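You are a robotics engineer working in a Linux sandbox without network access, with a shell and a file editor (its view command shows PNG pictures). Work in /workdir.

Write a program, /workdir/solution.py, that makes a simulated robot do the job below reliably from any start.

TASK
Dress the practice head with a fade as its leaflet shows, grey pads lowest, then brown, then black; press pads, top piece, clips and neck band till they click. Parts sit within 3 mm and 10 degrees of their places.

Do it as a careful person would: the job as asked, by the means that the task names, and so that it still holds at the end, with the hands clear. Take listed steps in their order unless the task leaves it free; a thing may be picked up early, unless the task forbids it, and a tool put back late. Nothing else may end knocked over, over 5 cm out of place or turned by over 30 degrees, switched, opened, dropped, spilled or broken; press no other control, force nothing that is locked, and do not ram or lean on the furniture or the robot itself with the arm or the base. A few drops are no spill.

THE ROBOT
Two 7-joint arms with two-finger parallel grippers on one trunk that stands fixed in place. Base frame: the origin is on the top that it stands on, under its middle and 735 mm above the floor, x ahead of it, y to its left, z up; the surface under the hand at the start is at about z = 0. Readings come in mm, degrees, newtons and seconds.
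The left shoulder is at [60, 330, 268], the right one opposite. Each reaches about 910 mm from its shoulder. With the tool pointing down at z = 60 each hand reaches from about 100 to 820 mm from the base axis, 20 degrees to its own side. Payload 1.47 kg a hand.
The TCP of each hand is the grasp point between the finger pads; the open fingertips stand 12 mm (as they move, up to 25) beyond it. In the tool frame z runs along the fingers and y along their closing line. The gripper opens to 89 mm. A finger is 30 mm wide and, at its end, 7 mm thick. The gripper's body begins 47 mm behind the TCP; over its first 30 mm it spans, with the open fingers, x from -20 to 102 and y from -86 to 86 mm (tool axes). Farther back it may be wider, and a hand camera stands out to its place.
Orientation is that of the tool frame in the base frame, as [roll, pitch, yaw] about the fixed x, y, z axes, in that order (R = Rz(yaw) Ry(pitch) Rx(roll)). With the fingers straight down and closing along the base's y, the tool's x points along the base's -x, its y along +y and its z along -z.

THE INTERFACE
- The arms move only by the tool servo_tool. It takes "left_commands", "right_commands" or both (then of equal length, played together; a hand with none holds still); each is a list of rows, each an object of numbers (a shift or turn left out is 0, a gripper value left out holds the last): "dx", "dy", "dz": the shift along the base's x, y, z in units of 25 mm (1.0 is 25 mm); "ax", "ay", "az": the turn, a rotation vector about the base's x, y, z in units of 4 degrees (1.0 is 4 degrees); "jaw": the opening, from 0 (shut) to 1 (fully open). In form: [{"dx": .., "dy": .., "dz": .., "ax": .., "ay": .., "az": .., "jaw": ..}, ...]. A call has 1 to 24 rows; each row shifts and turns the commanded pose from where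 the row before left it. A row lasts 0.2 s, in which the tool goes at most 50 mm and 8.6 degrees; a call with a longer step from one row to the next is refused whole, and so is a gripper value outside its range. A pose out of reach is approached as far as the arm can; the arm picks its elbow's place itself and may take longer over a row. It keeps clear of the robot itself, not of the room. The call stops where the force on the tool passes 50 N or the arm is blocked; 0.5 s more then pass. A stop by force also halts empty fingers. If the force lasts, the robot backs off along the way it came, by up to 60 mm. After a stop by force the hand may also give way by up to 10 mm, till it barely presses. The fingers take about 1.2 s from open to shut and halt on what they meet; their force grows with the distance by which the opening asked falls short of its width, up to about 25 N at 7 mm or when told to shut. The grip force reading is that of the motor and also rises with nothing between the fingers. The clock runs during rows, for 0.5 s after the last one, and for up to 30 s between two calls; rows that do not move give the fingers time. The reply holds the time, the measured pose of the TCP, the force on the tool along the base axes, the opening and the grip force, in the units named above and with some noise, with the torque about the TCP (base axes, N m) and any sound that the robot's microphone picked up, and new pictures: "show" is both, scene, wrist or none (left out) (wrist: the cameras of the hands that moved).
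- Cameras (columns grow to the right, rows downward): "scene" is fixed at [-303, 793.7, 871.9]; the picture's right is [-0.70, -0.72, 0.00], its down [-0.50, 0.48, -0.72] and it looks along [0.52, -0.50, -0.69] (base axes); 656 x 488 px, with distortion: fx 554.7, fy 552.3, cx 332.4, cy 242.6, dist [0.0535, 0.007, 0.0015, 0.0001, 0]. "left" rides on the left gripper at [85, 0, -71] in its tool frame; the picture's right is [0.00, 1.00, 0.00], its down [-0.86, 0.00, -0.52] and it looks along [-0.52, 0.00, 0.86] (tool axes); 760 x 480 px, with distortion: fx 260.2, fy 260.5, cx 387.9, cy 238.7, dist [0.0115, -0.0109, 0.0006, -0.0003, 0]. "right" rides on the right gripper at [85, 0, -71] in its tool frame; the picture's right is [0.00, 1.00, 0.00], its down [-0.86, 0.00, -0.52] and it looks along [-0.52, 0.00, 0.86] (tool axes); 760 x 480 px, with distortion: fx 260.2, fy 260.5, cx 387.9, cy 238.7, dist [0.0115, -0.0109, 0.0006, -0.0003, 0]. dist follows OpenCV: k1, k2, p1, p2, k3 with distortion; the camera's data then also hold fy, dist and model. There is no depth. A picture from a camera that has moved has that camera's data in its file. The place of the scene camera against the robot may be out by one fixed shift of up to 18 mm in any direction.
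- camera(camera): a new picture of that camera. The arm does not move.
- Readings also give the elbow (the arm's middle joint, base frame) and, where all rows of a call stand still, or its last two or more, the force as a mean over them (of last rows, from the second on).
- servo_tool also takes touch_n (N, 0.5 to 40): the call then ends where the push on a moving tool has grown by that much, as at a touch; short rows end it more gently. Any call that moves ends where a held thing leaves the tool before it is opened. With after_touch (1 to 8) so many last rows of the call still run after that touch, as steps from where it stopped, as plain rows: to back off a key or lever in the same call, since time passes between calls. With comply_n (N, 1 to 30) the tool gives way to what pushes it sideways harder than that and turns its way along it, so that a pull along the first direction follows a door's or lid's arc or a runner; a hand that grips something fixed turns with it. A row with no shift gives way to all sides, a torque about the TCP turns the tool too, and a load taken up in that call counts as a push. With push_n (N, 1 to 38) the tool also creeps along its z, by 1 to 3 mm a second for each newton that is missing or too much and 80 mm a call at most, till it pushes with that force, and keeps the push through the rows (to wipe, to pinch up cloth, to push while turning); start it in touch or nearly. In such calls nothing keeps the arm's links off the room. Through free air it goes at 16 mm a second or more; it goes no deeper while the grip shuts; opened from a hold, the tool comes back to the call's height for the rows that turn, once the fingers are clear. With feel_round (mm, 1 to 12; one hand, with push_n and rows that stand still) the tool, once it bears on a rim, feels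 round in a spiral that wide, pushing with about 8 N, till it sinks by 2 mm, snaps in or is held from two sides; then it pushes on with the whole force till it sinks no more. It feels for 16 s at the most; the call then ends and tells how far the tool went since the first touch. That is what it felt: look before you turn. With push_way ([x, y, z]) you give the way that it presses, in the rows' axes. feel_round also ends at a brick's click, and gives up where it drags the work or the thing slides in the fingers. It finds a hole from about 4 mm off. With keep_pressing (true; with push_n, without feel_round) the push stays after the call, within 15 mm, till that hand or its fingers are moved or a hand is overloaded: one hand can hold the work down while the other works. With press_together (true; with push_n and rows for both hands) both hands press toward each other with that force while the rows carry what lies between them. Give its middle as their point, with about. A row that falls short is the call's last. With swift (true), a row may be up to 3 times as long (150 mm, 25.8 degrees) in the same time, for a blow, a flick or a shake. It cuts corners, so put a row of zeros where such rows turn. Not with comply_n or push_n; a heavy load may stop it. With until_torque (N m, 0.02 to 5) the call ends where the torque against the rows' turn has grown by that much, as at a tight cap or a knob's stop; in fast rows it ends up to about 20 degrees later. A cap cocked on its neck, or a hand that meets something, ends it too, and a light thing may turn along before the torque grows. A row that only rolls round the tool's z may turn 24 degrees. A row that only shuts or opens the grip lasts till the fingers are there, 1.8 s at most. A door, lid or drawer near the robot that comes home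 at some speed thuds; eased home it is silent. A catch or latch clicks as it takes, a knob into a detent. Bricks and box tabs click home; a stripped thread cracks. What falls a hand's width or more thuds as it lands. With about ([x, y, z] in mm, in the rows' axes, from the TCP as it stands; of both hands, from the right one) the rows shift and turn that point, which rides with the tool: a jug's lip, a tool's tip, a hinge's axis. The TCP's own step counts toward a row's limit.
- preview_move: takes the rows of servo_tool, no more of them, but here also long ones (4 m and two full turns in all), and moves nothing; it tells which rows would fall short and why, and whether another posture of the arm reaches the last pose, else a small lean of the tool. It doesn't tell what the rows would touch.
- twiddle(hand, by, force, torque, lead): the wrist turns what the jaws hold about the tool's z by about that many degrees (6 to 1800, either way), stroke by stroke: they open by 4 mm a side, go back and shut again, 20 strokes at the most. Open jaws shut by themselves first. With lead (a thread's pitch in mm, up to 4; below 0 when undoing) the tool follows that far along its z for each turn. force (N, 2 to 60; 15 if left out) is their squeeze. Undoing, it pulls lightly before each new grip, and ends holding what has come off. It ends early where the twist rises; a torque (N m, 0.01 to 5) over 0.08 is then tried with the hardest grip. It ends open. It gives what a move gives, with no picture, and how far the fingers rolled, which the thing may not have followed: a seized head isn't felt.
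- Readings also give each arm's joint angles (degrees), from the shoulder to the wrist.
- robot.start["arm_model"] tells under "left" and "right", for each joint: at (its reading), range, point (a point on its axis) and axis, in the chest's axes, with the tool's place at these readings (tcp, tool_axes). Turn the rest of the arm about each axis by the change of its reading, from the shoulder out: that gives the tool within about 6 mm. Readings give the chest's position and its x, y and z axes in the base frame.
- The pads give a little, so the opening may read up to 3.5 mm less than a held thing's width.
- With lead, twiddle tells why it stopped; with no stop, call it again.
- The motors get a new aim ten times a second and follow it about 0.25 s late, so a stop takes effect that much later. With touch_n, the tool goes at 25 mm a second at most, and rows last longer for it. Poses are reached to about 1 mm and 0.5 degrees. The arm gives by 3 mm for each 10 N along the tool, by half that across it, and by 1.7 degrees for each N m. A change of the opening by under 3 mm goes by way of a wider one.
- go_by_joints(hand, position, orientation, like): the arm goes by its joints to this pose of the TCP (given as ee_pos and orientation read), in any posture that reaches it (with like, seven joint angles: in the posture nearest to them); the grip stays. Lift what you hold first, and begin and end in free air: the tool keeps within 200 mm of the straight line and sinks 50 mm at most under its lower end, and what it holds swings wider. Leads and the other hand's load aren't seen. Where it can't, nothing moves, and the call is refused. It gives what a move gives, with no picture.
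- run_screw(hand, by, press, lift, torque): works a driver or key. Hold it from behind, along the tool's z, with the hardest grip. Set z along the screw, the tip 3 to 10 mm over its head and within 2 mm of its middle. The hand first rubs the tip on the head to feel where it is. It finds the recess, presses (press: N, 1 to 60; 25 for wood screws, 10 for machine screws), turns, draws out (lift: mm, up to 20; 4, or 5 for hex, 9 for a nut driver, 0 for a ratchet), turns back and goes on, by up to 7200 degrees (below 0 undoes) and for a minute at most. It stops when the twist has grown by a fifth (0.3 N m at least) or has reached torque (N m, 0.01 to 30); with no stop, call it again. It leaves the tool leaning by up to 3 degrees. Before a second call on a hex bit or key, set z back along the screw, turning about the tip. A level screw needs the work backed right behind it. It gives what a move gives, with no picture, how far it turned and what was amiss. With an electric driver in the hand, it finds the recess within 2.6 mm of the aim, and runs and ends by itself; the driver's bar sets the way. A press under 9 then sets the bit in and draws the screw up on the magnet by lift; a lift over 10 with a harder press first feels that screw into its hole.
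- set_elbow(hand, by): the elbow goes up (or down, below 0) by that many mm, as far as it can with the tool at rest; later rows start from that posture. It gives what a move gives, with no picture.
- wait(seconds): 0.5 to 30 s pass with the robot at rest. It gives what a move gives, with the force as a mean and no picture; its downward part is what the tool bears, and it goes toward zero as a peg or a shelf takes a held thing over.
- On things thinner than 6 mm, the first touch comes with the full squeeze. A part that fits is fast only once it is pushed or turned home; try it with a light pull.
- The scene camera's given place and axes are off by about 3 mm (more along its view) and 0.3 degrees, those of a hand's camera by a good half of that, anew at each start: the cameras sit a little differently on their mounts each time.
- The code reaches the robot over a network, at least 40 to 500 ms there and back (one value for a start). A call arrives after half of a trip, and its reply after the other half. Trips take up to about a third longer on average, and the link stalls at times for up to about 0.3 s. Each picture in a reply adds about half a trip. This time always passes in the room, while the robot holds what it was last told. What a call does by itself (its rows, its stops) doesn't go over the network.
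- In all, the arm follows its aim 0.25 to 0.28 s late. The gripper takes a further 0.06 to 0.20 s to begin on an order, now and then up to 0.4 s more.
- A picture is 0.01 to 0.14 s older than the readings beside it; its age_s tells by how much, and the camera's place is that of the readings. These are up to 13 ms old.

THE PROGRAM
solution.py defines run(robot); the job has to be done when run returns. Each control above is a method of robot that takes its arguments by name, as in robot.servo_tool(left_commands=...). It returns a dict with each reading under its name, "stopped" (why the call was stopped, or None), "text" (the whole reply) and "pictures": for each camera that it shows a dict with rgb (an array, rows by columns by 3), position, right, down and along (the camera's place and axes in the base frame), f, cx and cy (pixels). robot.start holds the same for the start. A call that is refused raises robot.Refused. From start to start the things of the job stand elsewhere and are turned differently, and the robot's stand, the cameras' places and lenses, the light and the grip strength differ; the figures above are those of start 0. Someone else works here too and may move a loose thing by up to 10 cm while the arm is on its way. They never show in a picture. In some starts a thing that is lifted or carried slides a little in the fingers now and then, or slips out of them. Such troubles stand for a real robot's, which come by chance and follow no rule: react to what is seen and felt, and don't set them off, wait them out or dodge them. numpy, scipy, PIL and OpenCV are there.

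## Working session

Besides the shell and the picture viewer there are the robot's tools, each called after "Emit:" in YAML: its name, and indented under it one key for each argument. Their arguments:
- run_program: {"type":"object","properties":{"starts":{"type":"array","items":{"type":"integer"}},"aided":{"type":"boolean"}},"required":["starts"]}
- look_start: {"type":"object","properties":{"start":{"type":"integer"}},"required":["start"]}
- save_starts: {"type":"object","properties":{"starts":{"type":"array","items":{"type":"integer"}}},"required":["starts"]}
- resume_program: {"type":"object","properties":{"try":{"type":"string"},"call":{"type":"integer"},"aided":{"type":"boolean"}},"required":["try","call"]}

Start 0 reads:
time: 0.0
left_ee_pos: [352.4, 400.0, 406.7]
left_orientation: [180.0, 0.0, 180.0]
left_ft_force: [-0.8, -0.7, -0.8]
left_ft_torque: [0.06, 0.01, -0.02]
left_finger_gap: 88.6
left_gripper_force: 0.0
left_joint angles: [-55.6, -37.3, 25.8, 115.8, 15.5, 98.3, 147.8]
left_elbow: [1.3, 203.6, 530.2]
right_ee_pos: [391.5, 1.9, 383.7]
right_orientation: [-180.0, 0.0, -180.0]
right_ft_force: [-0.5, 1.1, 0.0]
right_ft_torque: [0.01, 0.02, 0.02]
right_finger_gap: 88.8
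right_gripper_force: 0.1
right_joint angles: [40.5, -0.8, 4.5, 92.2, 0.1, 88.5, -135.1]
right_elbow: [92.3, -293.6, 560.6]
chest position: [-0.1, -0.1, 268.1]
chest axes: [[1.0, 0.0004, 0.0], [-0.0004, 1.0, 0.0], [0.0, 0.0, 1.0]]
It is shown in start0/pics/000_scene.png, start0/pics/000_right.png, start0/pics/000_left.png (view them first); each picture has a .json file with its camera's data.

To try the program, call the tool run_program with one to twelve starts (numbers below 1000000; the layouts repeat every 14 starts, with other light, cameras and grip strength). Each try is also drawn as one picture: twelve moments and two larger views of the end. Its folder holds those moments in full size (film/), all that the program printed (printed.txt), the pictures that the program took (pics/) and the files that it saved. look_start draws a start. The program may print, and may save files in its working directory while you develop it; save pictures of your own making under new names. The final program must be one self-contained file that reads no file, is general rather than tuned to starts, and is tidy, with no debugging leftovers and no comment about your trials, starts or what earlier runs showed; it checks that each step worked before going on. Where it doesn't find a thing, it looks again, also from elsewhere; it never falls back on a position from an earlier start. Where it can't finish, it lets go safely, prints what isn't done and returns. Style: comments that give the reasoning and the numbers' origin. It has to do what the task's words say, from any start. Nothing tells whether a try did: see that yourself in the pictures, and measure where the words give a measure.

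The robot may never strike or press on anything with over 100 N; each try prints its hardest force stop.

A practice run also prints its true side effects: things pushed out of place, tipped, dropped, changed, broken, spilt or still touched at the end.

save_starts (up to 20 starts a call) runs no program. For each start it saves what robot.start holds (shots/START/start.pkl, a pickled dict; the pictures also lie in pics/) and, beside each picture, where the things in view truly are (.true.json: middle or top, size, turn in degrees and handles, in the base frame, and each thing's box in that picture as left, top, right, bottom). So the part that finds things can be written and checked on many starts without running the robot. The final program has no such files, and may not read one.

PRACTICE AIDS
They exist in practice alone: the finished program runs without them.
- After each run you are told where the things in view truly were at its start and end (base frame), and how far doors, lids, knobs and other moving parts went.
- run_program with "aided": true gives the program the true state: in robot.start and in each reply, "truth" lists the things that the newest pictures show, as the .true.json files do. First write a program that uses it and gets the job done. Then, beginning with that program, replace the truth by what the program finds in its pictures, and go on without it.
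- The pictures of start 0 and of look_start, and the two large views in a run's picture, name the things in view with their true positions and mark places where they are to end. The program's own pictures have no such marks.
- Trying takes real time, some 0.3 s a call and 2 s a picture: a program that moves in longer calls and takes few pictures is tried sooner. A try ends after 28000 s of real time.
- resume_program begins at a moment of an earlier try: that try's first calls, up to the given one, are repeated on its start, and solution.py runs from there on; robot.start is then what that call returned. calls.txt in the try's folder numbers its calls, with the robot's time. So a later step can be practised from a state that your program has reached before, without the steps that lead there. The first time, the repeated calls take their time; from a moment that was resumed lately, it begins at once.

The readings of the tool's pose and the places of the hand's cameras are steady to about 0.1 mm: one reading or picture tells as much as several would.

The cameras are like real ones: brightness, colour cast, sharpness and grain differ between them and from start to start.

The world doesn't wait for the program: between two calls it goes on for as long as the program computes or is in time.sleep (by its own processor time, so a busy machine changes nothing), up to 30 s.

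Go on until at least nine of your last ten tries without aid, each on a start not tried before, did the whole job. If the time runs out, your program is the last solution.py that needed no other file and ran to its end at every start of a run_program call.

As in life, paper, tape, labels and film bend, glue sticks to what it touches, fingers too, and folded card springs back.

```bash
cd /workdir; ls -laR . | head -50; cat start0/pics/*.json; nproc; free -g
```

```text
.:
total 16
drwxr-xr-x  4 agent agent 4096 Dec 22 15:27 .
drwxr-xr-x 22 root  root  4096 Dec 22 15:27 ..
drwxr-xr-x  2 agent agent 4096 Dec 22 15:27 pics
drwxr-xr-x  3 agent agent 4096 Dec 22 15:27 start0

./pics:
total 8
drwxr-xr-x 2 agent agent 4096 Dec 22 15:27 .
drwxr-xr-x 4 agent agent 4096 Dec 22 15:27 ..

./start0:
total 12
drwxr-xr-x 3 agent agent 4096 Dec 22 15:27 .
drwxr-xr-x 4 agent agent 4096 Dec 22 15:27 ..
drwxr-xr-x 2 agent agent 4096 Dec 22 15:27 pics

./start0/pics:
total 1344
drwxr-xr-x 2 agent agent   4096 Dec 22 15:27 .
drwxr-xr-x 3 agent agent   4096 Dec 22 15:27 ..
-rw-r--r-- 1 agent agent    269 Jan  1  1970 000_left.json
-rw-r--r-- 1 agent agent 448148 Jan  1  1970 000_left.png
-rw-r--r-- 1 agent agent    263 Jan  1  1970 000_right.json
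-rw-r--r-- 1 agent agent 468376 Jan  1  1970 000_right.png
-rw-r--r-- 1 agent agent    272 Jan  1  1970 000_scene.json
-rw-r--r-- 1 agent agent 433084 Jan  1  1970 000_scene.png
{"position": [266.3, 399.9, 477.3], "right": [-0.0006, 1.0, -0.0006], "down": [0.856, 0.0009, 0.517], "along": [0.517, -0.0002, -0.856], "f": 260.2, "cx": 387.9, "cy": 238.7, "fy": 260.5, "dist": [0.0115, -0.0109, 0.0006, -0.0003, 0], "model": "radial", "age_s": 0.067}{"position": [306.7, 1.7, 454.9], "right": [-0.0008, 1.0, -0.0005], "down": [0.856, 0.0009, 0.517], "along": [0.517, 0.0, -0.856], "f": 260.2, "cx": 387.9, "cy": 238.7, "fy": 260.5, "dist": [0.0115, -0.0109, 0.0006, -0.0003, 0], "model": "radial", "age_s": 0.093}{"position": [-303.0, 793.7, 871.9], "right": [-0.6981, -0.716, 0.0], "down": [-0.4971, 0.4848, -0.7196], "along": [0.5152, -0.5024, -0.6944], "f": 554.7, "cx": 332.4, "cy": 242.6, "fy": 552.3, "dist": [0.0535, 0.007, 0.0015, 0.0001, 0], "model": "radial", "age_s": 0.065}2
               total        used        free      shared  buff/cache   available
Mem:               3           0           3           0           0           3
Swap:              0           0           0
```

View /workdir/start0/pics/000_scene.png

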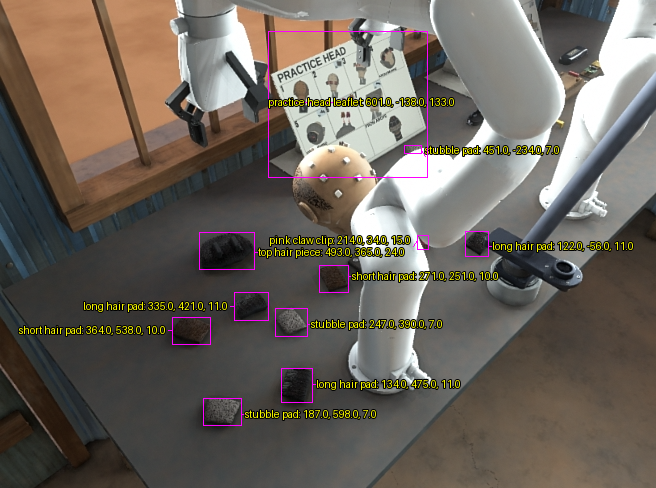

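View /workdir/start0/pics/000_right.png

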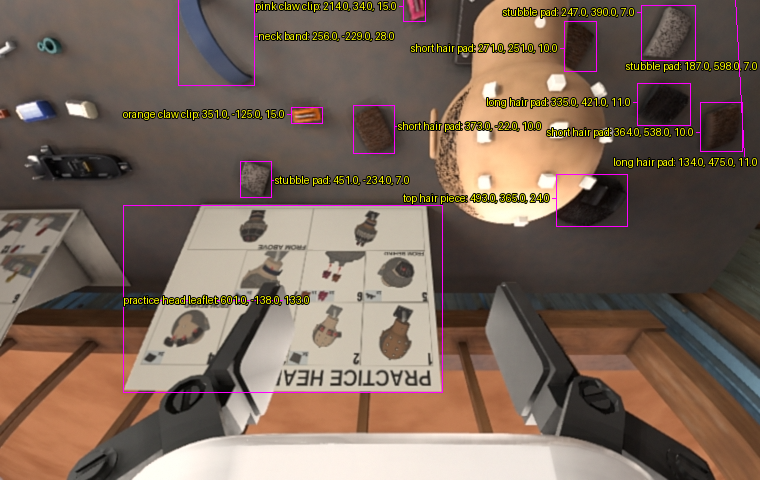

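View /workdir/start0/pics/000_left.png

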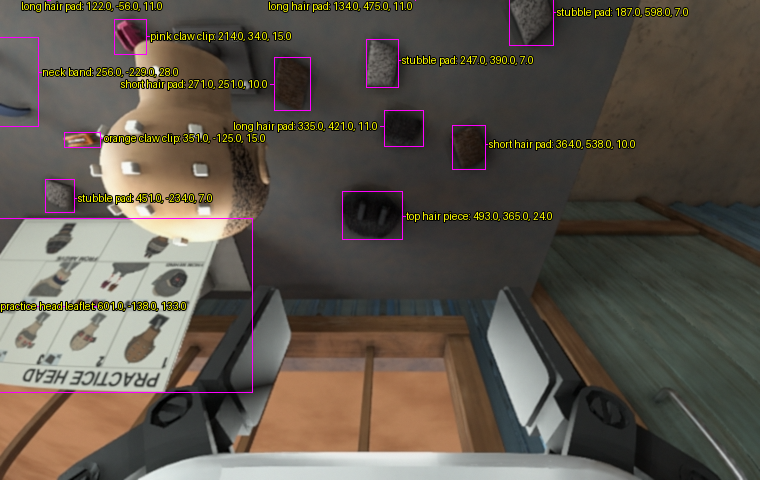

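Emit:
save_starts:
  starts: [0,1,2,3,4,5,6,7,8,9,10,11,12,13]

```text
shots/0: start.pkl, pics/000_scene.true.json, pics/000_right.true.json, pics/000_left.true.json
shots/1: start.pkl, pics/000_scene.true.json, pics/000_right.true.json, pics/000_left.true.json
shots/2: start.pkl, pics/000_scene.true.json, pics/000_right.true.json, pics/000_left.true.json
shots/3: start.pkl, pics/000_scene.true.json, pics/000_right.true.json, pics/000_left.true.json
shots/4: start.pkl, pics/000_scene.true.json, pics/000_right.true.json, pics/000_left.true.json
shots/5: start.pkl, pics/000_scene.true.json, pics/000_right.true.json, pics/000_left.true.json
shots/6: start.pkl, pics/000_scene.true.json, pics/000_right.true.json, pics/000_left.true.json
shots/7: start.pkl, pics/000_scene.true.json, pics/000_right.true.json, pics/000_left.true.json
shots/8: start.pkl, pics/000_scene.true.json, pics/000_right.true.json, pics/000_left.true.json
shots/9: start.pkl, pics/000_scene.true.json, pics/000_right.true.json, pics/000_left.true.json
shots/10: start.pkl, pics/000_scene.true.json, pics/000_right.true.json, pics/000_left.true.json
shots/11: start.pkl, pics/000_scene.true.json, pics/000_right.true.json, pics/000_left.true.json
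shots/12: start.pkl, pics/000_scene.true.json, pics/000_right.true.json, pics/000_left.true.json
shots/13: start.pkl, pics/000_scene.true.json, pics/000_right.true.json, pics/000_left.true.json
```

```bash
cd /workdir; ls -R shots | head -40; cat shots/0/pics/*.true.json; python3 -V; python3 -c "import cv2,scipy,numpy;print(cv2.__version__,scipy.__version__,numpy.__version__)"; pip list 2>/dev/null
```

```text
shots:
0
1
10
11
12
13
2
3
4
5
6
7
8
9

shots/0:
pics
start.pkl

shots/0/pics:
000_left.json
000_left.png
000_left.true.json
000_right.json
000_right.png
000_right.true.json
000_scene.json
000_scene.png
000_scene.true.json

shots/1:
pics
start.pkl

shots/1/pics:
000_left.json
000_left.png
000_left.true.json
000_right.json
{"time_s": 0.0, "things": [{"name": "stubble pad", "centre": [247.0, 390.0, 7.0], "size": [60.0, 43.0, 15.0], "yaw": 170.0, "tilt": 1, "foot_top_z": [-1.0, 16.0], "box": [366, 39, 398, 87]}, {"name": "stubble pad", "centre": [187.0, 598.0, 7.0], "size": [60.0, 43.0, 15.0], "yaw": -143.0, "tilt": 1, "foot_top_z": [-1.0, 16.0], "box": [509, -15, 553, 45]}, {"name": "stubble pad", "centre": [451.0, -234.0, 7.0], "size": [60.0, 43.0, 15.0], "yaw": -28.0, "tilt": 1, "foot_top_z": [-1.0, 16.0], "box": [45, 179, 74, 212]}, {"name": "short hair pad", "centre": [271.0, 251.0, 10.0], "size": [64.0, 47.0, 20.0], "yaw": 158.0, "tilt": 0, "foot_top_z": [0.0, 20.0], "box": [274, 57, 310, 110]}, {"name": "short hair pad", "centre": [364.0, 538.0, 10.0], "size": [64.0, 47.0, 20.0], "yaw": 25.0, "tilt": 0, "foot_top_z": [0.0, 20.0], "box": [452, 125, 485, 169]}, {"name": "short hair pad", "centre": [373.0, -22.0, 10.0], "size": [64.0, 47.0, 20.0], "yaw": -154.0, "tilt": 0, "foot_top_z": [0.0, 20.0]}, {"name": "long hair pad", "centre": [134.0, 475.0, 11.0], "size":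 [64.0, 49.0, 24.0], "yaw": -55.0, "tilt": 2, "foot_top_z": [-1.0, 24.0], "box": [419, -67, 474, -6]}, {"name": "long hair pad", "centre": [335.0, 421.0, 11.0], "size": [64.0, 49.0, 24.0], "yaw": -106.0, "tilt": 2, "foot_top_z": [-1.0, 24.0], "box": [384, 110, 423, 146]}, {"name": "long hair pad", "centre": [122.0, -56.0, 11.0], "size": [64.0, 49.0, 24.0], "yaw": -84.0, "tilt": 2, "foot_top_z": [-1.0, 24.0], "box": [21, -49, 80, -4]}, {"name": "top hair piece", "centre": [493.0, 365.0, 24.0], "size": [129.0, 104.0, 56.0], "yaw": -105.0, "tilt": 6, "foot_top_z": [-9.0, 57.0], "box": [342, 191, 402, 239]}, {"name": "orange claw clip", "centre": [351.0, -125.0, 15.0], "size": [17.0, 42.0, 29.0], "yaw": 6.0, "tilt": 0, "foot_top_z": [0.0, 29.0], "box": [64, 132, 100, 147]}, {"name": "pink claw clip", "centre": [214.0, 34.0, 15.0], "size": [17.0, 42.0, 29.0], "yaw": -72.0, "tilt": 0, "foot_top_z": [0.0, 29.0], "box": [114, 19, 146, 54]}, {"name": "neck band", "centre": [256.0, -229.0, 28.0], "size": [106.0, 26.0, 57.0], "yaw": 18.0, "tilt": 0, "foot_top_z": [0.0, 57.0], "box": [-45, 37, 38, 126]}, {"name": "practice head leaflet", "centre": [601.0, -138.0, 133.0], "size": [420.0, 193.0, 265.0], "yaw": -90.0, "tilt": 0, "foot_top_z": [0.0, 265.0], "box": [-55, 218, 252, 392]}]}{"time_s": 0.0, "things": [{"name": "stubble pad", "centre": [247.0, 390.0, 7.0], "size": [60.0, 43.0, 15.0], "yaw": 170.0, "tilt": 1, "foot_top_z": [-1.0, 16.0], "box": [641, 5, 695, 60]}, {"name": "stubble pad", "centre": [187.0, 598.0, 7.0], "size": [60.0, 43.0, 15.0], "yaw": -143.0, "tilt": 1, "foot_top_z": [-1.0, 16.0], "box": [770, -10, 800, 43]}, {"name": "stubble pad", "centre": [451.0, -234.0, 7.0], "size": [60.0, 43.0, 15.0], "yaw": -28.0, "tilt": 1, "foot_top_z": [-1.0, 16.0], "box": [240, 161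, 271, 197]}, {"name": "short hair pad", "centre": [271.0, 251.0, 10.0], "size": [64.0, 47.0, 20.0], "yaw": 158.0, "tilt": 0, "foot_top_z": [0.0, 20.0], "box": [564, 21, 596, 71]}, {"name": "short hair pad", "centre": [364.0, 538.0, 10.0], "size": [64.0, 47.0, 20.0], "yaw": 25.0, "tilt": 0, "foot_top_z": [0.0, 20.0], "box": [700, 102, 742, 151]}, {"name": "short hair pad", "centre": [373.0, -22.0, 10.0], "size": [64.0, 47.0, 20.0], "yaw": -154.0, "tilt": 0, "foot_top_z": [0.0, 20.0], "box": [353, 105, 394, 153]}, {"name": "long hair pad", "centre": [134.0, 475.0, 11.0], "size": [64.0, 49.0, 24.0], "yaw": -55.0, "tilt": 2, "foot_top_z": [-1.0, 24.0], "box": [734, -37, 755, -20]}, {"name": "long hair pad", "centre": [335.0, 421.0, 11.0], "size": [64.0, 49.0, 24.0], "yaw": -106.0, "tilt": 2, "foot_top_z": [-1.0, 24.0], "box": [637, 83, 690, 125]}, {"name": "long hair pad", "centre": [122.0, -56.0, 11.0], "size": [64.0, 49.0, 24.0], "yaw": -84.0, "tilt": 2, "foot_top_z": [-1.0, 24.0]}, {"name": "top hair piece", "centre": [493.0, 365.0, 24.0], "size": [129.0, 104.0, 56.0], "yaw": -105.0, "tilt": 6, "foot_top_z": [-9.0, 57.0], "box": [556, 174, 627, 226]}, {"name": "orange claw clip", "centre": [351.0, -125.0, 15.0], "size": [17.0, 42.0, 29.0], "yaw": 6.0, "tilt": 0, "foot_top_z": [0.0, 29.0], "box": [291, 107, 322, 123]}, {"name": "pink claw clip", "centre": [214.0, 34.0, 15.0], "size": [17.0, 42.0, 29.0], "yaw": -72.0, "tilt": 0, "foot_top_z": [0.0, 29.0], "box": [403, -27, 425, 21]}, {"name": "neck band", "centre": [256.0, -229.0, 28.0], "size": [106.0, 26.0, 57.0], "yaw": 18.0, "tilt": 0, "foot_top_z": [0.0, 57.0], "box": [178, -14, 254, 85]}, {"name": "practice head leaflet", "centre": [601.0, -138.0, 133.0], "size": [420.0, 193.0, 265.0], "yaw": -90.0, "tilt": 0, "foot_top_z":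 [0.0, 265.0], "box": [123, 205, 442, 392]}]}{"time_s": 0.0, "things": [{"name": "stubble pad", "centre": [247.0, 390.0, 7.0], "size": [60.0, 43.0, 15.0], "yaw": 170.0, "tilt": 1, "foot_top_z": [-1.0, 16.0], "box": [275, 308, 307, 336]}, {"name": "stubble pad", "centre": [187.0, 598.0, 7.0], "size": [60.0, 43.0, 15.0], "yaw": -143.0, "tilt": 1, "foot_top_z": [-1.0, 16.0], "box": [203, 398, 241, 425]}, {"name": "stubble pad", "centre": [451.0, -234.0, 7.0], "size": [60.0, 43.0, 15.0], "yaw": -28.0, "tilt": 1, "foot_top_z": [-1.0, 16.0], "box": [404, 145, 421, 153]}, {"name": "short hair pad", "centre": [271.0, 251.0, 10.0], "size": [64.0, 47.0, 20.0], "yaw": 158.0, "tilt": 0, "foot_top_z": [0.0, 20.0], "box": [319, 265, 348, 292]}, {"name": "short hair pad", "centre": [364.0, 538.0, 10.0], "size": [64.0, 47.0, 20.0], "yaw": 25.0, "tilt": 0, "foot_top_z": [0.0, 20.0], "box": [172, 317, 210, 344]}, {"name": "short hair pad", "centre": [373.0, -22.0, 10.0], "size": [64.0, 47.0, 20.0], "yaw": -154.0, "tilt": 0, "foot_top_z": [0.0, 20.0]}, {"name": "long hair pad", "centre": [134.0, 475.0, 11.0], "size": [64.0, 49.0, 24.0], "yaw": -55.0, "tilt": 2, "foot_top_z": [-1.0, 24.0], "box": [281, 368, 312, 402]}, {"name": "long hair pad", "centre": [335.0, 421.0, 11.0], "size": [64.0, 49.0, 24.0], "yaw": -106.0, "tilt": 2, "foot_top_z": [-1.0, 24.0], "box": [234, 292, 268, 320]}, {"name": "long hair pad", "centre": [122.0, -56.0, 11.0], "size": [64.0, 49.0, 24.0], "yaw": -84.0, "tilt": 2, "foot_top_z": [-1.0, 24.0], "box": [465, 231, 488, 256]}, {"name": "top hair piece", "centre": [493.0, 365.0, 24.0], "size": [129.0, 104.0, 56.0], "yaw": -105.0, "tilt": 6, "foot_top_z": [-9.0, 57.0], "box": [199, 232, 254, 269]}, {"name": "orange claw clip", "centre": [351.0, -125.0, 15.0], "size":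 [17.0, 42.0, 29.0], "yaw": 6.0, "tilt": 0, "foot_top_z": [0.0, 29.0]}, {"name": "pink claw clip", "centre": [214.0, 34.0, 15.0], "size": [17.0, 42.0, 29.0], "yaw": -72.0, "tilt": 0, "foot_top_z": [0.0, 29.0], "box": [417, 235, 428, 249]}, {"name": "neck band", "centre": [256.0, -229.0, 28.0], "size": [106.0, 26.0, 57.0], "yaw": 18.0, "tilt": 0, "foot_top_z": [0.0, 57.0]}, {"name": "practice head leaflet", "centre": [601.0, -138.0, 133.0], "size": [420.0, 193.0, 265.0], "yaw": -90.0, "tilt": 0, "foot_top_z": [0.0, 265.0], "box": [268, 31, 427, 177]}]}Python 3.13.15
4.12.0 1.16.1 2.3.5
```

```bash
cd /workdir; mkdir -p v; cat > t.py <<'E'
import pickle,json,numpy as np,cv2
s=pickle.load(open('shots/0/start.pkl','rb'))
for k,v in s.items():
    if k!='pictures': print(k,':',v)
for k,v in s['pictures'].items(): print(k,{a:(b if a!='rgb' else b.shape) for a,b in v.items()})
for i in range(14):
    s=pickle.load(open(f'shots/{i}/start.pkl','rb'))
    print('==',i,s['left_ee_pos'],s['right_ee_pos'],s['left_orientation'],s['chest position'],s['pictures']['scene']['position'])
    T={}
    for c in ['scene','left','right']:
        for t in json.load(open(f'shots/{i}/pics/000_{c}.true.json'))['things']:
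            T[(t['name'],tuple(t.get('centre',t.get('top'))))]=t
    for k,t in sorted(T.items()): print('  ',{a:b for a,b in t.items() if a not in('box','foot_top_z')}.values())
E
python3 t.py | sed 's/dict_values//'; which gcc g++ cc clang; python3 -c "import torch"; python3 -c "import numba"; python3 -c "import matplotlib"; python3 -c "import sklearn"
```

```text
stopped : None
text : time: 0.0
left_ee_pos: [352.4, 400.0, 406.7]
left_orientation: [180.0, 0.0, 180.0]
left_ft_force: [-0.8, -0.7, -0.8]
left_ft_torque: [0.06, 0.01, -0.02]
left_finger_gap: 88.6
left_gripper_force: 0.0
left_joint angles: [-55.6, -37.3, 25.8, 115.8, 15.5, 98.3, 147.8]
left_elbow: [1.3, 203.6, 530.2]
right_ee_pos: [391.5, 1.9, 383.7]
right_orientation: [-180.0, 0.0, -180.0]
right_ft_force: [-0.5, 1.1, 0.0]
right_ft_torque: [0.01, 0.02, 0.02]
right_finger_gap: 88.8
right_gripper_force: 0.1
right_joint angles: [40.5, -0.8, 4.5, 92.2, 0.1, 88.5, -135.1]
right_elbow: [92.3, -293.6, 560.6]
chest position: [-0.1, -0.1, 268.1]
chest axes: [[1.0, 0.0004, 0.0], [-0.0004, 1.0, 0.0], [0.0, 0.0, 1.0]]
time : 0.0
left_ee_pos : [352.4, 400.0, 406.7]
left_orientation : [180.0, 0.0, 180.0]
left_ft_force : [-0.8, -0.7, -0.8]
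left_ft_torque : [0.06, 0.01, -0.02]
left_finger_gap : 88.6
left_gripper_force : 0.0
left_joint angles : [-55.6, -37.3, 25.8, 115.8, 15.5, 98.3, 147.8]
left_elbow : [1.3, 203.6, 530.2]
right_ee_pos : [391.5, 1.9, 383.7]
right_orientation : [-180.0, 0.0, -180.0]
right_ft_force : [-0.5, 1.1, 0.0]
right_ft_torque : [0.01, 0.02, 0.02]
right_finger_gap : 88.8
right_gripper_force : 0.1
right_joint angles : [40.5, -0.8, 4.5, 92.2, 0.1, 88.5, -135.1]
right_elbow : [92.3, -293.6, 560.6]
chest position : [-0.1, -0.1, 268.1]
chest axes : [[1.0, 0.0004, 0.0], [-0.0004, 1.0, 0.0], [0.0, 0.0, 1.0]]
arm_model : {'left': {'at': [-55.56, -37.27, 25.8, 115.76, 15.45, 98.35, 147.79], 'range': [[-175.0, 175.0], [-116.0, 118.0], [-175.0, 175.0], [-3.0, 181.0], [-175.0, 175.0], [-95.0, 178.0], [-175.0, 175.0]], 'point': [[60.0, 330.0, 0.0], [60.0, 330.0, 0.0], [-40.3, 183.7, 233.2], [-0.2, 201.8, 261.8], [288.3, 359.2, 385.5], [288.3, 359.2, 385.5], [352.6, 399.7, 288.4]], 'axis': [[0.0, 0.0, -1.0], [-0.8247, 0.5655, 0.0], [0.3424, 0.4994, -0.7958], [-0.5467, 0.7948, 0.2635], [-0.837, -0.5276, -0.1452], [-0.5332, 0.846, -0.0001], [0.0, 0.0001, 1.0]], 'slides': [False, False, False, False, False, False, False], 'tcp': [352.6, 399.7, 138.7], 'tool_axes': [[-1.0, -0.0003, 0.0], [-0.0003, 1.0, -0.0001], [0.0, -0.0001, -1.0]]}, 'right': {'at': [40.49, -0.76, 4.47, 92.22, 0.06, 88.52, -135.06], 'range': [[-175.0, 175.0], [-116.0, 118.0], [-175.0, 175.0], [-3.0, 181.0], [-175.0, 175.0], [-95.0, 178.0], [-175.0, 175.0]], 'point': [[60.0, -330.0, 0.0], [60.0, -330.0, 0.0], [57.1, -332.5, 293.0], [94.2, -295.4, 293.7], [337.8, -52.0, 362.4], [337.8, -52.0, 362.4], [391.6, 1.7, 265.4]], 'axis': [[0.0, 0.0, 1.0], [-0.6493, 0.7605, 0.0], [-0.01, -0.0086, 0.9999], [-0.7067, 0.7076, -0.001], [0.7073, 0.7064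, -0.0257], [-0.7066, 0.7076, 0.0], [0.0001, 0.0, -1.0]], 'slides': [False, False, False, False, False, False, False], 'tcp': [391.6, 1.7, 115.6], 'tool_axes': [[-1.0, -0.0004, -0.0001], [-0.0004, 1.0, 0.0], [0.0001, 0.0, -1.0]]}}
scene {'position': array([-303. ,  793.7,  871.9]), 'right': array([-0.6981, -0.716 ,  0.    ]), 'down': array([-0.4971,  0.4848, -0.7196]), 'along': array([ 0.5152, -0.5024, -0.6944]), 'f': 554.7, 'cx': 332.4, 'cy': 242.6, 'fy': 552.3, 'dist': array([0.0535, 0.007 , 0.0015, 0.0001, 0.    ]), 'model': 'radial', 'age_s': 0.065, 'rgb': (488, 656, 3)}
right {'position': array([306.7,   1.7, 454.9]), 'right': array([-8.e-04,  1.e+00, -5.e-04]), 'down': array([0.856 , 0.0009, 0.517 ]), 'along': array([ 0.517,  0.   , -0.856]), 'f': 260.2, 'cx': 387.9, 'cy': 238.7, 'fy': 260.5, 'dist': array([ 0.0115, -0.0109,  0.0006, -0.0003,  0.    ]), 'model': 'radial', 'age_s': 0.093, 'rgb': (480, 760, 3)}
left {'position': array([266.3, 399.9, 477.3]), 'right': array([-6.e-04,  1.e+00, -6.e-04]), 'down': array([0.856 , 0.0009, 0.517 ]), 'along': array([ 5.17e-01, -2.00e-04, -8.56e-01]), 'f': 260.2, 'cx': 387.9, 'cy': 238.7, 'fy': 260.5, 'dist': array([ 0.0115, -0.0109,  0.0006, -0.0003,  0.    ]), 'model': 'radial', 'age_s': 0.067, 'rgb': (480, 760, 3)}
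== 0 [352.4, 400.0, 406.7] [391.5, 1.9, 383.7] [180.0, 0.0, 180.0] [-0.1, -0.1, 268.1] [-303.   793.7  871.9]
   (['long hair pad', [122.0, -56.0, 11.0], [64.0, 49.0, 24.0], -84.0, 2])
   (['long hair pad', [134.0, 475.0, 11.0], [64.0, 49.0, 24.0], -55.0, 2])
   (['long hair pad', [335.0, 421.0, 11.0], [64.0, 49.0, 24.0], -106.0, 2])
   (['neck band', [256.0, -229.0, 28.0], [106.0, 26.0, 57.0], 18.0, 0])
   (['orange claw clip', [351.0, -125.0, 15.0], [17.0, 42.0, 29.0], 6.0, 0])
   (['pink claw clip', [214.0, 34.0, 15.0], [17.0, 42.0, 29.0], -72.0, 0])
   (['practice head leaflet', [601.0, -138.0, 133.0], [420.0, 193.0, 265.0], -90.0, 0])
   (['short hair pad', [271.0, 251.0, 10.0], [64.0, 47.0, 20.0], 158.0, 0])
   (['short hair pad', [364.0, 538.0, 10.0], [64.0, 47.0, 20.0], 25.0, 0])
   (['short hair pad', [373.0, -22.0, 10.0], [64.0, 47.0, 20.0], -154.0, 0])
   (['stubble pad', [187.0, 598.0, 7.0], [60.0, 43.0, 15.0], -143.0, 1])
   (['stubble pad', [247.0, 390.0, 7.0], [60.0, 43.0, 15.0], 170.0, 1])
   (['stubble pad', [451.0, -234.0, 7.0], [60.0, 43.0, 15.0], -28.0, 1])
   (['top hair piece', [493.0, 365.0, 24.0], [129.0, 104.0, 56.0], -105.0, 6])
== 1 [68.5, 730.3, 458.7] [318.7, 34.0, 383.3] [180.0, 0.0, 180.0] [0.0, -0.0, 267.9] [-178.9  778.5 1534.7]
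   (['clipper motor', [340.0, -177.0, 9.0], [32.0, 24.0, 18.0], -98.0, 0])
   (['hanging loop', [255.0, -186.0, 5.0], [30.0, 20.0, 9.0], -90.0, 0])
   (['long hair pad', [257.0, 833.0, 11.0], [64.0, 49.0, 24.0], -66.0, 2])
   (['long hair pad', [292.0, 137.0, 11.0], [64.0, 49.0, 24.0], -99.0, 2])
   (['long hair pad', [342.0, 700.0, 11.0], [64.0, 49.0, 24.0], -124.0, 2])
   (['neck band', [132.0, 158.0, 28.0], [106.0, 26.0, 57.0], 147.0, 0])
   (['orange claw clip', [428.0, 314.0, 15.0], [17.0, 42.0, 29.0], 116.0, 0])
   (['pink claw clip', [408.0, 163.0, 15.0], [17.0, 42.0, 29.0], 35.0, 0])
   (['practice head leaflet', [581.0, 112.0, 133.0], [420.0, 193.0, 265.0], -93.0, 0])
   (['short hair pad', [254.0, 595.0, 10.0], [64.0, 47.0, 20.0], 118.0, 0])
   (['short hair pad', [319.0, 323.0, 10.0], [64.0, 47.0, 20.0], 17.0, 0])
   (['short hair pad', [413.0, 845.0, 10.0], [64.0, 47.0, 20.0], 95.0, 0])
   (['stubble pad', [28.0, 636.0, 7.0], [60.0, 43.0, 15.0], -161.0, 1])
   (['stubble pad', [77.0, 528.0, 7.0], [60.0, 43.0, 15.0], -11.0, 1])
   (['stubble pad', [402.0, 238.0, 7.0], [60.0, 43.0, 15.0], -172.0, 1])
   (['top hair piece', [472.0, 556.0, 24.0], [129.0, 104.0, 56.0], -81.0, 6])
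== 2 [270.1, 283.7, 455.4] [320.4, 4.9, 494.1] [180.0, 0.0, -180.0] [-0.2, -0.1, 268.0] [-196.   247.3 1210.2]
   (['long hair pad', [167.0, -196.0, 11.0], [64.0, 49.0, 24.0], -89.0, 2])
   (['long hair pad', [268.0, 335.0, 11.0], [64.0, 49.0, 24.0], -82.0, 2])
   (['long hair pad', [319.0, 167.0, 11.0], [64.0, 49.0, 24.0], -101.0, 2])
   (['neck band', [440.0, -287.0, 28.0], [106.0, 26.0, 57.0], -50.0, 0])
   (['orange claw clip', [502.0, 107.0, 15.0], [17.0, 42.0, 29.0], 158.0, 0])
   (['pink claw clip', [372.0, -72.0, 15.0], [17.0, 42.0, 29.0], -48.0, 0])
   (['short hair pad', [112.0, 470.0, 10.0], [64.0, 47.0, 20.0], 63.0, 0])
   (['short hair pad', [140.0, 23.0, 10.0], [64.0, 47.0, 20.0], -76.0, 0])
   (['short hair pad', [230.0, 154.0, 10.0], [64.0, 47.0, 20.0], -83.0, 0])
   (['stubble pad', [85.0, 159.0, 7.0], [60.0, 43.0, 15.0], 25.0, 1])
   (['stubble pad', [388.0, 425.0, 7.0], [60.0, 43.0, 15.0], -44.0, 1])
   (['stubble pad', [411.0, -175.0, 7.0], [60.0, 43.0, 15.0], -101.0, 1])
   (['top hair piece', [458.0, 232.0, 24.0], [129.0, 104.0, 56.0], -86.0, 6])
== 3 [393.2, 530.0, 481.6] [316.9, 47.9, 383.6] [-180.0, 0.0, 180.0] [-0.2, 0.0, 267.9] [-204.5 -185.1 1546.1]
   (['long hair pad', [279.0, -289.0, 11.0], [64.0, 49.0, 24.0], -78.0, 2])
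   (['long hair pad', [329.0, 377.0, 11.0], [64.0, 49.0, 24.0], -65.0, 2])
   (['long hair pad', [397.0, 276.0, 11.0], [64.0, 49.0, 24.0], -76.0, 2])
   (['neck band', [554.0, 83.0, 28.0], [106.0, 26.0, 57.0], -32.0, 0])
   (['orange claw clip', [374.0, -309.0, 15.0], [17.0, 42.0, 29.0], 84.0, 0])
   (['pink claw clip', [305.0, -371.0, 15.0], [17.0, 42.0, 29.0], 102.0, 0])
   (['short hair pad', [194.0, -104.0, 10.0], [64.0, 47.0, 20.0], 91.0, 0])
   (['short hair pad', [273.0, 245.0, 10.0], [64.0, 47.0, 20.0], -75.0, 0])
   (['short hair pad', [378.0, 178.0, 10.0], [64.0, 47.0, 20.0], -111.0, 0])
   (['stubble pad', [145.0, 168.0, 7.0], [60.0, 43.0, 15.0], 84.0, 1])
   (['stubble pad', [484.0, 368.0, 7.0], [60.0, 43.0, 15.0], 179.0, 1])
   (['top hair piece', [529.0, 225.0, 24.0], [129.0, 104.0, 56.0], -72.0, 6])
== 4 [312.3, 236.2, 458.4] [316.8, -46.4, 479.3] [180.0, 0.0, 180.0] [0.0, -0.2, 267.9] [-365.5  436.5  859.1]
   (['long hair pad', [170.0, -378.0, 11.0], [64.0, 49.0, 24.0], -97.0, 2])
   (['long hair pad', [194.0, 276.0, 11.0], [64.0, 49.0, 24.0], -100.0, 2])
   (['long hair pad', [357.0, 38.0, 11.0], [64.0, 49.0, 24.0], -129.0, 2])
   (['neck band', [338.0, -256.0, 28.0], [106.0, 26.0, 57.0], -51.0, 0])
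   (['orange claw clip', [468.0, -59.0, 15.0], [17.0, 42.0, 29.0], 170.0, 0])
   (['pink claw clip', [251.0, -414.0, 15.0], [17.0, 42.0, 29.0], -61.0, 0])
   (['short hair pad', [26.0, 104.0, 10.0], [64.0, 47.0, 20.0], -142.0, 0])
   (['short hair pad', [214.0, -273.0, 10.0], [64.0, 47.0, 20.0], -62.0, 0])
   (['short hair pad', [251.0, 85.0, 10.0], [64.0, 47.0, 20.0], 61.0, 0])
   (['stubble pad', [35.0, -179.0, 7.0], [60.0, 43.0, 15.0], 49.0, 1])
   (['stubble pad', [357.0, 202.0, 7.0], [60.0, 43.0, 15.0], 10.0, 1])
   (['stubble pad', [544.0, -67.0, 7.0], [60.0, 43.0, 15.0], -140.0, 1])
   (['top hair piece', [487.0, 135.0, 24.0], [129.0, 104.0, 56.0], -92.0, 6])
== 5 [320.4, -1.9, 470.2] [311.2, -379.9, 504.9] [-180.0, 0.0, -180.0] [0.1, 0.0, 267.9] [-111.  -877.9 1277. ]
   (['long hair pad', [241.0, 231.0, 11.0], [64.0, 49.0, 24.0], -74.0, 2])
   (['long hair pad', [354.0, -426.0, 11.0], [64.0, 49.0, 24.0], -65.0, 2])
   (['long hair pad', [370.0, 110.0, 11.0], [64.0, 49.0, 24.0], -79.0, 2])
   (['neck band', [149.0, -519.0, 28.0], [106.0, 26.0, 57.0], 127.0, 0])
   (['orange claw clip', [256.0, -473.0, 15.0], [17.0, 42.0, 29.0], 132.0, 0])
   (['pink claw clip', [337.0, -265.0, 15.0], [17.0, 42.0, 29.0], 129.0, 0])
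   (['short hair pad', [88.0, 94.0, 10.0], [64.0, 47.0, 20.0], 145.0, 0])
   (['short hair pad', [282.0, 67.0, 10.0], [64.0, 47.0, 20.0], 158.0, 0])
   (['short hair pad', [330.0, -543.0, 10.0], [64.0, 47.0, 20.0], -55.0, 0])
   (['stubble pad', [119.0, -113.0, 7.0], [60.0, 43.0, 15.0], 107.0, 1])
   (['stubble pad', [160.0, -283.0, 7.0], [60.0, 43.0, 15.0], -157.0, 1])
   (['stubble pad', [467.0, 173.0, 7.0], [60.0, 43.0, 15.0], -76.0, 1])
   (['top hair piece', [578.0, -29.0, 24.0], [129.0, 104.0, 56.0], -92.0, 6])
== 6 [299.6, 442.3, 403.5] [320.3, 1.1, 460.4] [179.9, 0.1, -180.0] [-0.1, -0.1, 267.8] [ -196.1 -1624.2   687. ]
   (['long hair pad', [258.0, -169.0, 11.0], [64.0, 49.0, 24.0], -109.0, 2])
   (['long hair pad', [271.0, 292.0, 11.0], [64.0, 49.0, 24.0], -64.0, 2])
   (['long hair pad', [380.0, 239.0, 11.0], [64.0, 49.0, 24.0], -68.0, 2])
   (['neck band', [250.0, -69.0, 28.0], [106.0, 26.0, 57.0], 165.0, 0])
   (['orange claw clip', [225.0, -380.0, 15.0], [17.0, 42.0, 29.0], 46.0, 0])
   (['pink claw clip', [183.0, -255.0, 15.0], [17.0, 42.0, 29.0], -70.0, 0])
   (['short hair pad', [71.0, 171.0, 10.0], [64.0, 47.0, 20.0], 47.0, 0])
   (['short hair pad', [430.0, -191.0, 10.0], [64.0, 47.0, 20.0], 23.0, 0])
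   (['short hair pad', [548.0, 26.0, 10.0], [64.0, 47.0, 20.0], -65.0, 0])
   (['stubble pad', [163.0, 438.0, 7.0], [60.0, 43.0, 15.0], -118.0, 1])
   (['stubble pad', [294.0, 410.0, 7.0], [60.0, 43.0, 15.0], 72.0, 1])
   (['stubble pad', [392.0, -309.0, 7.0], [60.0, 43.0, 15.0], -164.0, 1])
   (['top hair piece', [510.0, 278.0, 24.0], [129.0, 104.0, 56.0], -99.0, 6])
== 7 [316.9, 48.1, 383.5] [317.5, -229.2, 491.1] [180.0, 0.0, -180.0] [-0.3, 0.0, 268.1] [ -71.5   -1.3 1193. ]
   (['long hair pad', [222.0, -417.0, 11.0], [64.0, 49.0, 24.0], -112.0, 2])
   (['long hair pad', [240.0, 225.0, 11.0], [64.0, 49.0, 24.0], -106.0, 2])
   (['long hair pad', [377.0, 73.0, 11.0], [64.0, 49.0, 24.0], -103.0, 2])
   (['neck band', [363.0, -353.0, 28.0], [106.0, 26.0, 57.0], -7.0, 0])
   (['orange claw clip', [218.0, -498.0, 15.0], [17.0, 42.0, 29.0], -41.0, 0])
   (['pink claw clip', [318.0, -495.0, 15.0], [17.0, 42.0, 29.0], 93.0, 0])
   (['short hair pad', [100.0, 16.0, 10.0], [64.0, 47.0, 20.0], -1.0, 0])
   (['short hair pad', [205.0, -315.0, 10.0], [64.0, 47.0, 20.0], 30.0, 0])
   (['short hair pad', [564.0, -174.0, 10.0], [64.0, 47.0, 20.0], 27.0, 0])
   (['stubble pad', [274.0, 86.0, 7.0], [60.0, 43.0, 15.0], -130.0, 1])
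   (['stubble pad', [350.0, -33.0, 7.0], [60.0, 43.0, 15.0], 141.0, 1])
   (['stubble pad', [412.0, -438.0, 7.0], [60.0, 43.0, 15.0], 72.0, 1])
   (['top hair piece', [483.0, -39.0, 24.0], [129.0, 104.0, 56.0], -92.0, 6])
== 8 [299.0, 252.9, 431.7] [384.1, -76.7, 454.0] [180.0, 0.0, 180.0] [-0.0, 0.1, 268.0] [-569.7  742.6  971. ]
   (['long hair pad', [197.0, -196.0, 11.0], [64.0, 49.0, 24.0], -58.0, 2])
   (['long hair pad', [278.0, 217.0, 11.0], [64.0, 49.0, 24.0], -80.0, 2])
   (['long hair pad', [360.0, 201.0, 11.0], [64.0, 49.0, 24.0], -90.0, 2])
   (['neck band', [319.0, -194.0, 28.0], [106.0, 26.0, 57.0], 168.0, 0])
   (['orange claw clip', [435.0, -400.0, 15.0], [17.0, 42.0, 29.0], -147.0, 0])
   (['pink claw clip', [75.0, -224.0, 15.0], [17.0, 42.0, 29.0], 134.0, 0])
   (['practice head leaflet', [584.0, -231.0, 133.0], [420.0, 193.0, 265.0], -90.0, 0])
   (['short hair pad', [116.0, 213.0, 10.0], [64.0, 47.0, 20.0], -151.0, 0])
   (['short hair pad', [285.0, -310.0, 10.0], [64.0, 47.0, 20.0], 155.0, 0])
   (['short hair pad', [358.0, 65.0, 10.0], [64.0, 47.0, 20.0], -110.0, 0])
   (['stubble pad', [154.0, 46.0, 7.0], [60.0, 43.0, 15.0], 153.0, 1])
   (['stubble pad', [325.0, -454.0, 7.0], [60.0, 43.0, 15.0], -23.0, 1])
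   (['stubble pad', [401.0, 378.0, 7.0], [60.0, 43.0, 15.0], -163.0, 1])
   (['top hair piece', [488.0, 196.0, 24.0], [129.0, 104.0, 56.0], -56.0, 6])
== 9 [298.1, 253.7, 408.9] [320.5, 0.6, 486.8] [-180.0, 0.0, -180.0] [0.1, -0.0, 268.1] [-270.4  514.7  919.1]
   (['long hair pad', [235.0, 238.0, 11.0], [64.0, 49.0, 24.0], -88.0, 2])
   (['long hair pad', [335.0, 266.0, 11.0], [64.0, 49.0, 24.0], -70.0, 2])
   (['long hair pad', [376.0, -148.0, 11.0], [64.0, 49.0, 24.0], -44.0, 2])
   (['neck band', [330.0, -436.0, 28.0], [106.0, 26.0, 57.0], 136.0, 0])
   (['orange claw clip', [461.0, 108.0, 15.0], [17.0, 42.0, 29.0], -111.0, 0])
   (['pink claw clip', [537.0, 15.0, 15.0], [17.0, 42.0, 29.0], 141.0, 0])
   (['short hair pad', [73.0, 188.0, 10.0], [64.0, 47.0, 20.0], -107.0, 0])
   (['short hair pad', [220.0, -99.0, 10.0], [64.0, 47.0, 20.0], 161.0, 0])
   (['short hair pad', [310.0, 110.0, 10.0], [64.0, 47.0, 20.0], -57.0, 0])
   (['stubble pad', [224.0, 391.0, 7.0], [60.0, 43.0, 15.0], -32.0, 1])
   (['stubble pad', [368.0, 364.0, 7.0], [60.0, 43.0, 15.0], -36.0, 1])
   (['stubble pad', [565.0, 95.0, 7.0], [60.0, 43.0, 15.0], 167.0, 1])
   (['top hair piece', [483.0, 222.0, 24.0], [129.0, 104.0, 56.0], -104.0, 6])
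== 10 [361.1, 151.5, 464.0] [341.2, -192.1, 425.3] [180.0, 0.0, 180.0] [0.0, 0.0, 268.2] [ 1.0000e-01 -1.2060e+02  1.2054e+03]
   (['long hair pad', [271.0, 297.0, 11.0], [64.0, 49.0, 24.0], -78.0, 2])
   (['long hair pad', [292.0, -195.0, 11.0], [64.0, 49.0, 24.0], -109.0, 2])
   (['long hair pad', [292.0, 144.0, 11.0], [64.0, 49.0, 24.0], -111.0, 2])
   (['neck band', [233.0, -484.0, 28.0], [106.0, 26.0, 57.0], -134.0, 0])
   (['orange claw clip', [411.0, -344.0, 15.0], [17.0, 42.0, 29.0], -165.0, 0])
   (['pink claw clip', [349.0, -373.0, 15.0], [17.0, 42.0, 29.0], 43.0, 0])
   (['practice head leaflet', [601.0, -285.0, 133.0], [420.0, 193.0, 265.0], -90.0, 0])
   (['short hair pad', [147.0, -253.0, 10.0], [64.0, 47.0, 20.0], -1.0, 0])
   (['short hair pad', [197.0, 48.0, 10.0], [64.0, 47.0, 20.0], 172.0, 0])
   (['short hair pad', [529.0, 20.0, 10.0], [64.0, 47.0, 20.0], -34.0, 0])
   (['stubble pad', [170.0, -133.0, 7.0], [60.0, 43.0, 15.0], -69.0, 1])
   (['stubble pad', [377.0, -198.0, 7.0], [60.0, 43.0, 15.0], -123.0, 1])
   (['stubble pad', [423.0, 349.0, 7.0], [60.0, 43.0, 15.0], 141.0, 1])
   (['top hair piece', [485.0, 197.0, 24.0], [129.0, 104.0, 56.0], -96.0, 6])
== 11 [292.6, 260.2, 493.3] [318.5, -36.6, 484.5] [-180.0, 0.0, -179.9] [-0.0, -0.0, 267.9] [  58.  -907.7  740. ]
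   (['long hair pad', [213.0, 207.0, 11.0], [64.0, 49.0, 24.0], -95.0, 2])
   (['long hair pad', [218.0, 10.0, 11.0], [64.0, 49.0, 24.0], -104.0, 2])
   (['long hair pad', [222.0, -372.0, 11.0], [64.0, 49.0, 24.0], -87.0, 2])
   (['neck band', [371.0, -368.0, 28.0], [106.0, 26.0, 57.0], -175.0, 0])
   (['orange claw clip', [404.0, -432.0, 15.0], [17.0, 42.0, 29.0], 103.0, 0])
   (['pink claw clip', [335.0, -225.0, 15.0], [17.0, 42.0, 29.0], -162.0, 0])
   (['short hair pad', [100.0, 87.0, 10.0], [64.0, 47.0, 20.0], -81.0, 0])
   (['short hair pad', [302.0, -486.0, 10.0], [64.0, 47.0, 20.0], -89.0, 0])
   (['short hair pad', [361.0, 309.0, 10.0], [64.0, 47.0, 20.0], -78.0, 0])
   (['stubble pad', [99.0, -2.0, 7.0], [60.0, 43.0, 15.0], -118.0, 1])
   (['stubble pad', [201.0, -471.0, 7.0], [60.0, 43.0, 15.0], -69.0, 1])
   (['stubble pad', [250.0, 336.0, 7.0], [60.0, 43.0, 15.0], 146.0, 1])
   (['top hair piece', [501.0, 116.0, 24.0], [129.0, 104.0, 56.0], -61.0, 6])
== 12 [303.2, 247.4, 431.6] [318.7, -32.6, 495.5] [-180.0, 0.0, 180.0] [0.0, -0.1, 268.1] [ -28.4  160.8 1186.3]
   (['long hair pad', [219.0, -310.0, 11.0], [64.0, 49.0, 24.0], -49.0, 2])
   (['long hair pad', [278.0, 297.0, 11.0], [64.0, 49.0, 24.0], -99.0, 2])
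   (['long hair pad', [309.0, 72.0, 11.0], [64.0, 49.0, 24.0], -121.0, 2])
   (['neck band', [342.0, -304.0, 28.0], [106.0, 26.0, 57.0], 87.0, 0])
   (['orange claw clip', [393.0, -349.0, 15.0], [17.0, 42.0, 29.0], -171.0, 0])
   (['pink claw clip', [150.0, -199.0, 15.0], [17.0, 42.0, 29.0], -111.0, 0])
   (['short hair pad', [116.0, -100.0, 10.0], [64.0, 47.0, 20.0], -63.0, 0])
   (['short hair pad', [352.0, 179.0, 10.0], [64.0, 47.0, 20.0], -116.0, 0])
   (['short hair pad', [606.0, 9.0, 10.0], [64.0, 47.0, 20.0], 166.0, 0])
   (['stubble pad', [79.0, 235.0, 7.0], [60.0, 43.0, 15.0], 53.0, 1])
   (['stubble pad', [209.0, 111.0, 7.0], [60.0, 43.0, 15.0], -19.0, 1])
   (['stubble pad', [435.0, 352.0, 7.0], [60.0, 43.0, 15.0], 32.0, 1])
   (['top hair piece', [504.0, 208.0, 24.0], [129.0, 104.0, 56.0], -83.0, 6])
== 13 [363.0, 451.6, 438.2] [314.2, 63.1, 421.1] [180.0, 0.0, -180.0] [-0.1, -0.1, 267.9] [-90.4  14.  771.8]
   (['long hair pad', [236.0, 325.0, 11.0], [64.0, 49.0, 24.0], -83.0, 2])
   (['long hair pad', [253.0, -198.0, 11.0], [64.0, 49.0, 24.0], -96.0, 2])
   (['long hair pad', [366.0, 188.0, 11.0], [64.0, 49.0, 24.0], -101.0, 2])
   (['neck band', [334.0, -104.0, 28.0], [106.0, 26.0, 57.0], -71.0, 0])
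   (['orange claw clip', [111.0, -198.0, 15.0], [17.0, 42.0, 29.0], 39.0, 0])
   (['pink claw clip', [194.0, -282.0, 15.0], [17.0, 42.0, 29.0], -18.0, 0])
   (['short hair pad', [52.0, 204.0, 10.0], [64.0, 47.0, 20.0], 144.0, 0])
   (['short hair pad', [274.0, 182.0, 10.0], [64.0, 47.0, 20.0], 65.0, 0])
   (['short hair pad', [373.0, -309.0, 10.0], [64.0, 47.0, 20.0], 146.0, 0])
   (['stubble pad', [158.0, -60.0, 7.0], [60.0, 43.0, 15.0], -129.0, 1])
   (['stubble pad', [161.0, 236.0, 7.0], [60.0, 43.0, 15.0], 70.0, 1])
   (['stubble pad', [301.0, 441.0, 7.0], [60.0, 43.0, 15.0], -6.0, 1])
   (['top hair piece', [484.0, 217.0, 24.0], [129.0, 104.0, 56.0], -80.0, 6])which: no gcc in (/usr/local/sbin:/usr/local/bin:/usr/sbin:/usr/bin:/sbin:/bin)
which: no g++ in (/usr/local/sbin:/usr/local/bin:/usr/sbin:/usr/bin:/sbin:/bin)
which: no cc in (/usr/local/sbin:/usr/local/bin:/usr/sbin:/usr/bin:/sbin:/bin)
which: no clang in (/usr/local/sbin:/usr/local/bin:/usr/sbin:/usr/bin:/sbin:/bin)
Traceback (most recent call last):
  File "<string>", line 1, in <module>
    import torch
ModuleNotFoundError: No module named 'torch'
Traceback (most recent call last):
  File "<string>", line 1, in <module>
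    import numba
ModuleNotFoundError: No module named 'numba'
Traceback (most recent call last):
  File "<string>", line 1, in <module>
    import matplotlib
ModuleNotFoundError: No module named 'matplotlib'
Traceback (most recent call last):
  File "<string>", line 1, in <module>
    import sklearn
ModuleNotFoundError: No module named 'sklearn'
```

```bash
cd /workdir; cat > mont.py <<'E'
import sys,cv2,numpy as np
# usage: mont.py out cols scale files...
out,cols,sc=sys.argv[1],int(sys.argv[2]),float(sys.argv[3])
ims=[]
for f in sys.argv[4:]:
    crop=None
    if ':' in f: f,c=f.split(':'); crop=[int(x) for x in c.split(',')]
    im=cv2.imread(f)
    if crop: im=im[crop[1]:crop[3],crop[0]:crop[2]]
    im=cv2.resize(im,None,fx=sc,fy=sc,interpolation=cv2.INTER_AREA if sc<1 else cv2.INTER_CUBIC)
    cv2.putText(im,'/'.join(f.split('/')[-3:]).replace('/pics','').replace('.png',''),(3,12),0,0.42,(0,255,0),1)
    ims.append(im)
h=max(i.shape[0] for i in ims);w=max(i.shape[1] for i in ims)
R=(len(ims)+cols-1)//cols
M=np.zeros((R*h,cols*w,3),np.uint8)
for k,i in enumerate(ims): M[k//cols*h:k//cols*h+i.shape[0],k%cols*w:k%cols*w+i.shape[1]]=i
cv2.imwrite(out,M)
E
python3 mont.py v/a.jpg 3 0.9 shots/{1,2,3,4,5,6}/pics/000_scene.png; python3 mont.py v/b.jpg 3 0.9 shots/{7,8,9,10,11,13}/pics/000_scene.png
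```

```text
(no output)
```

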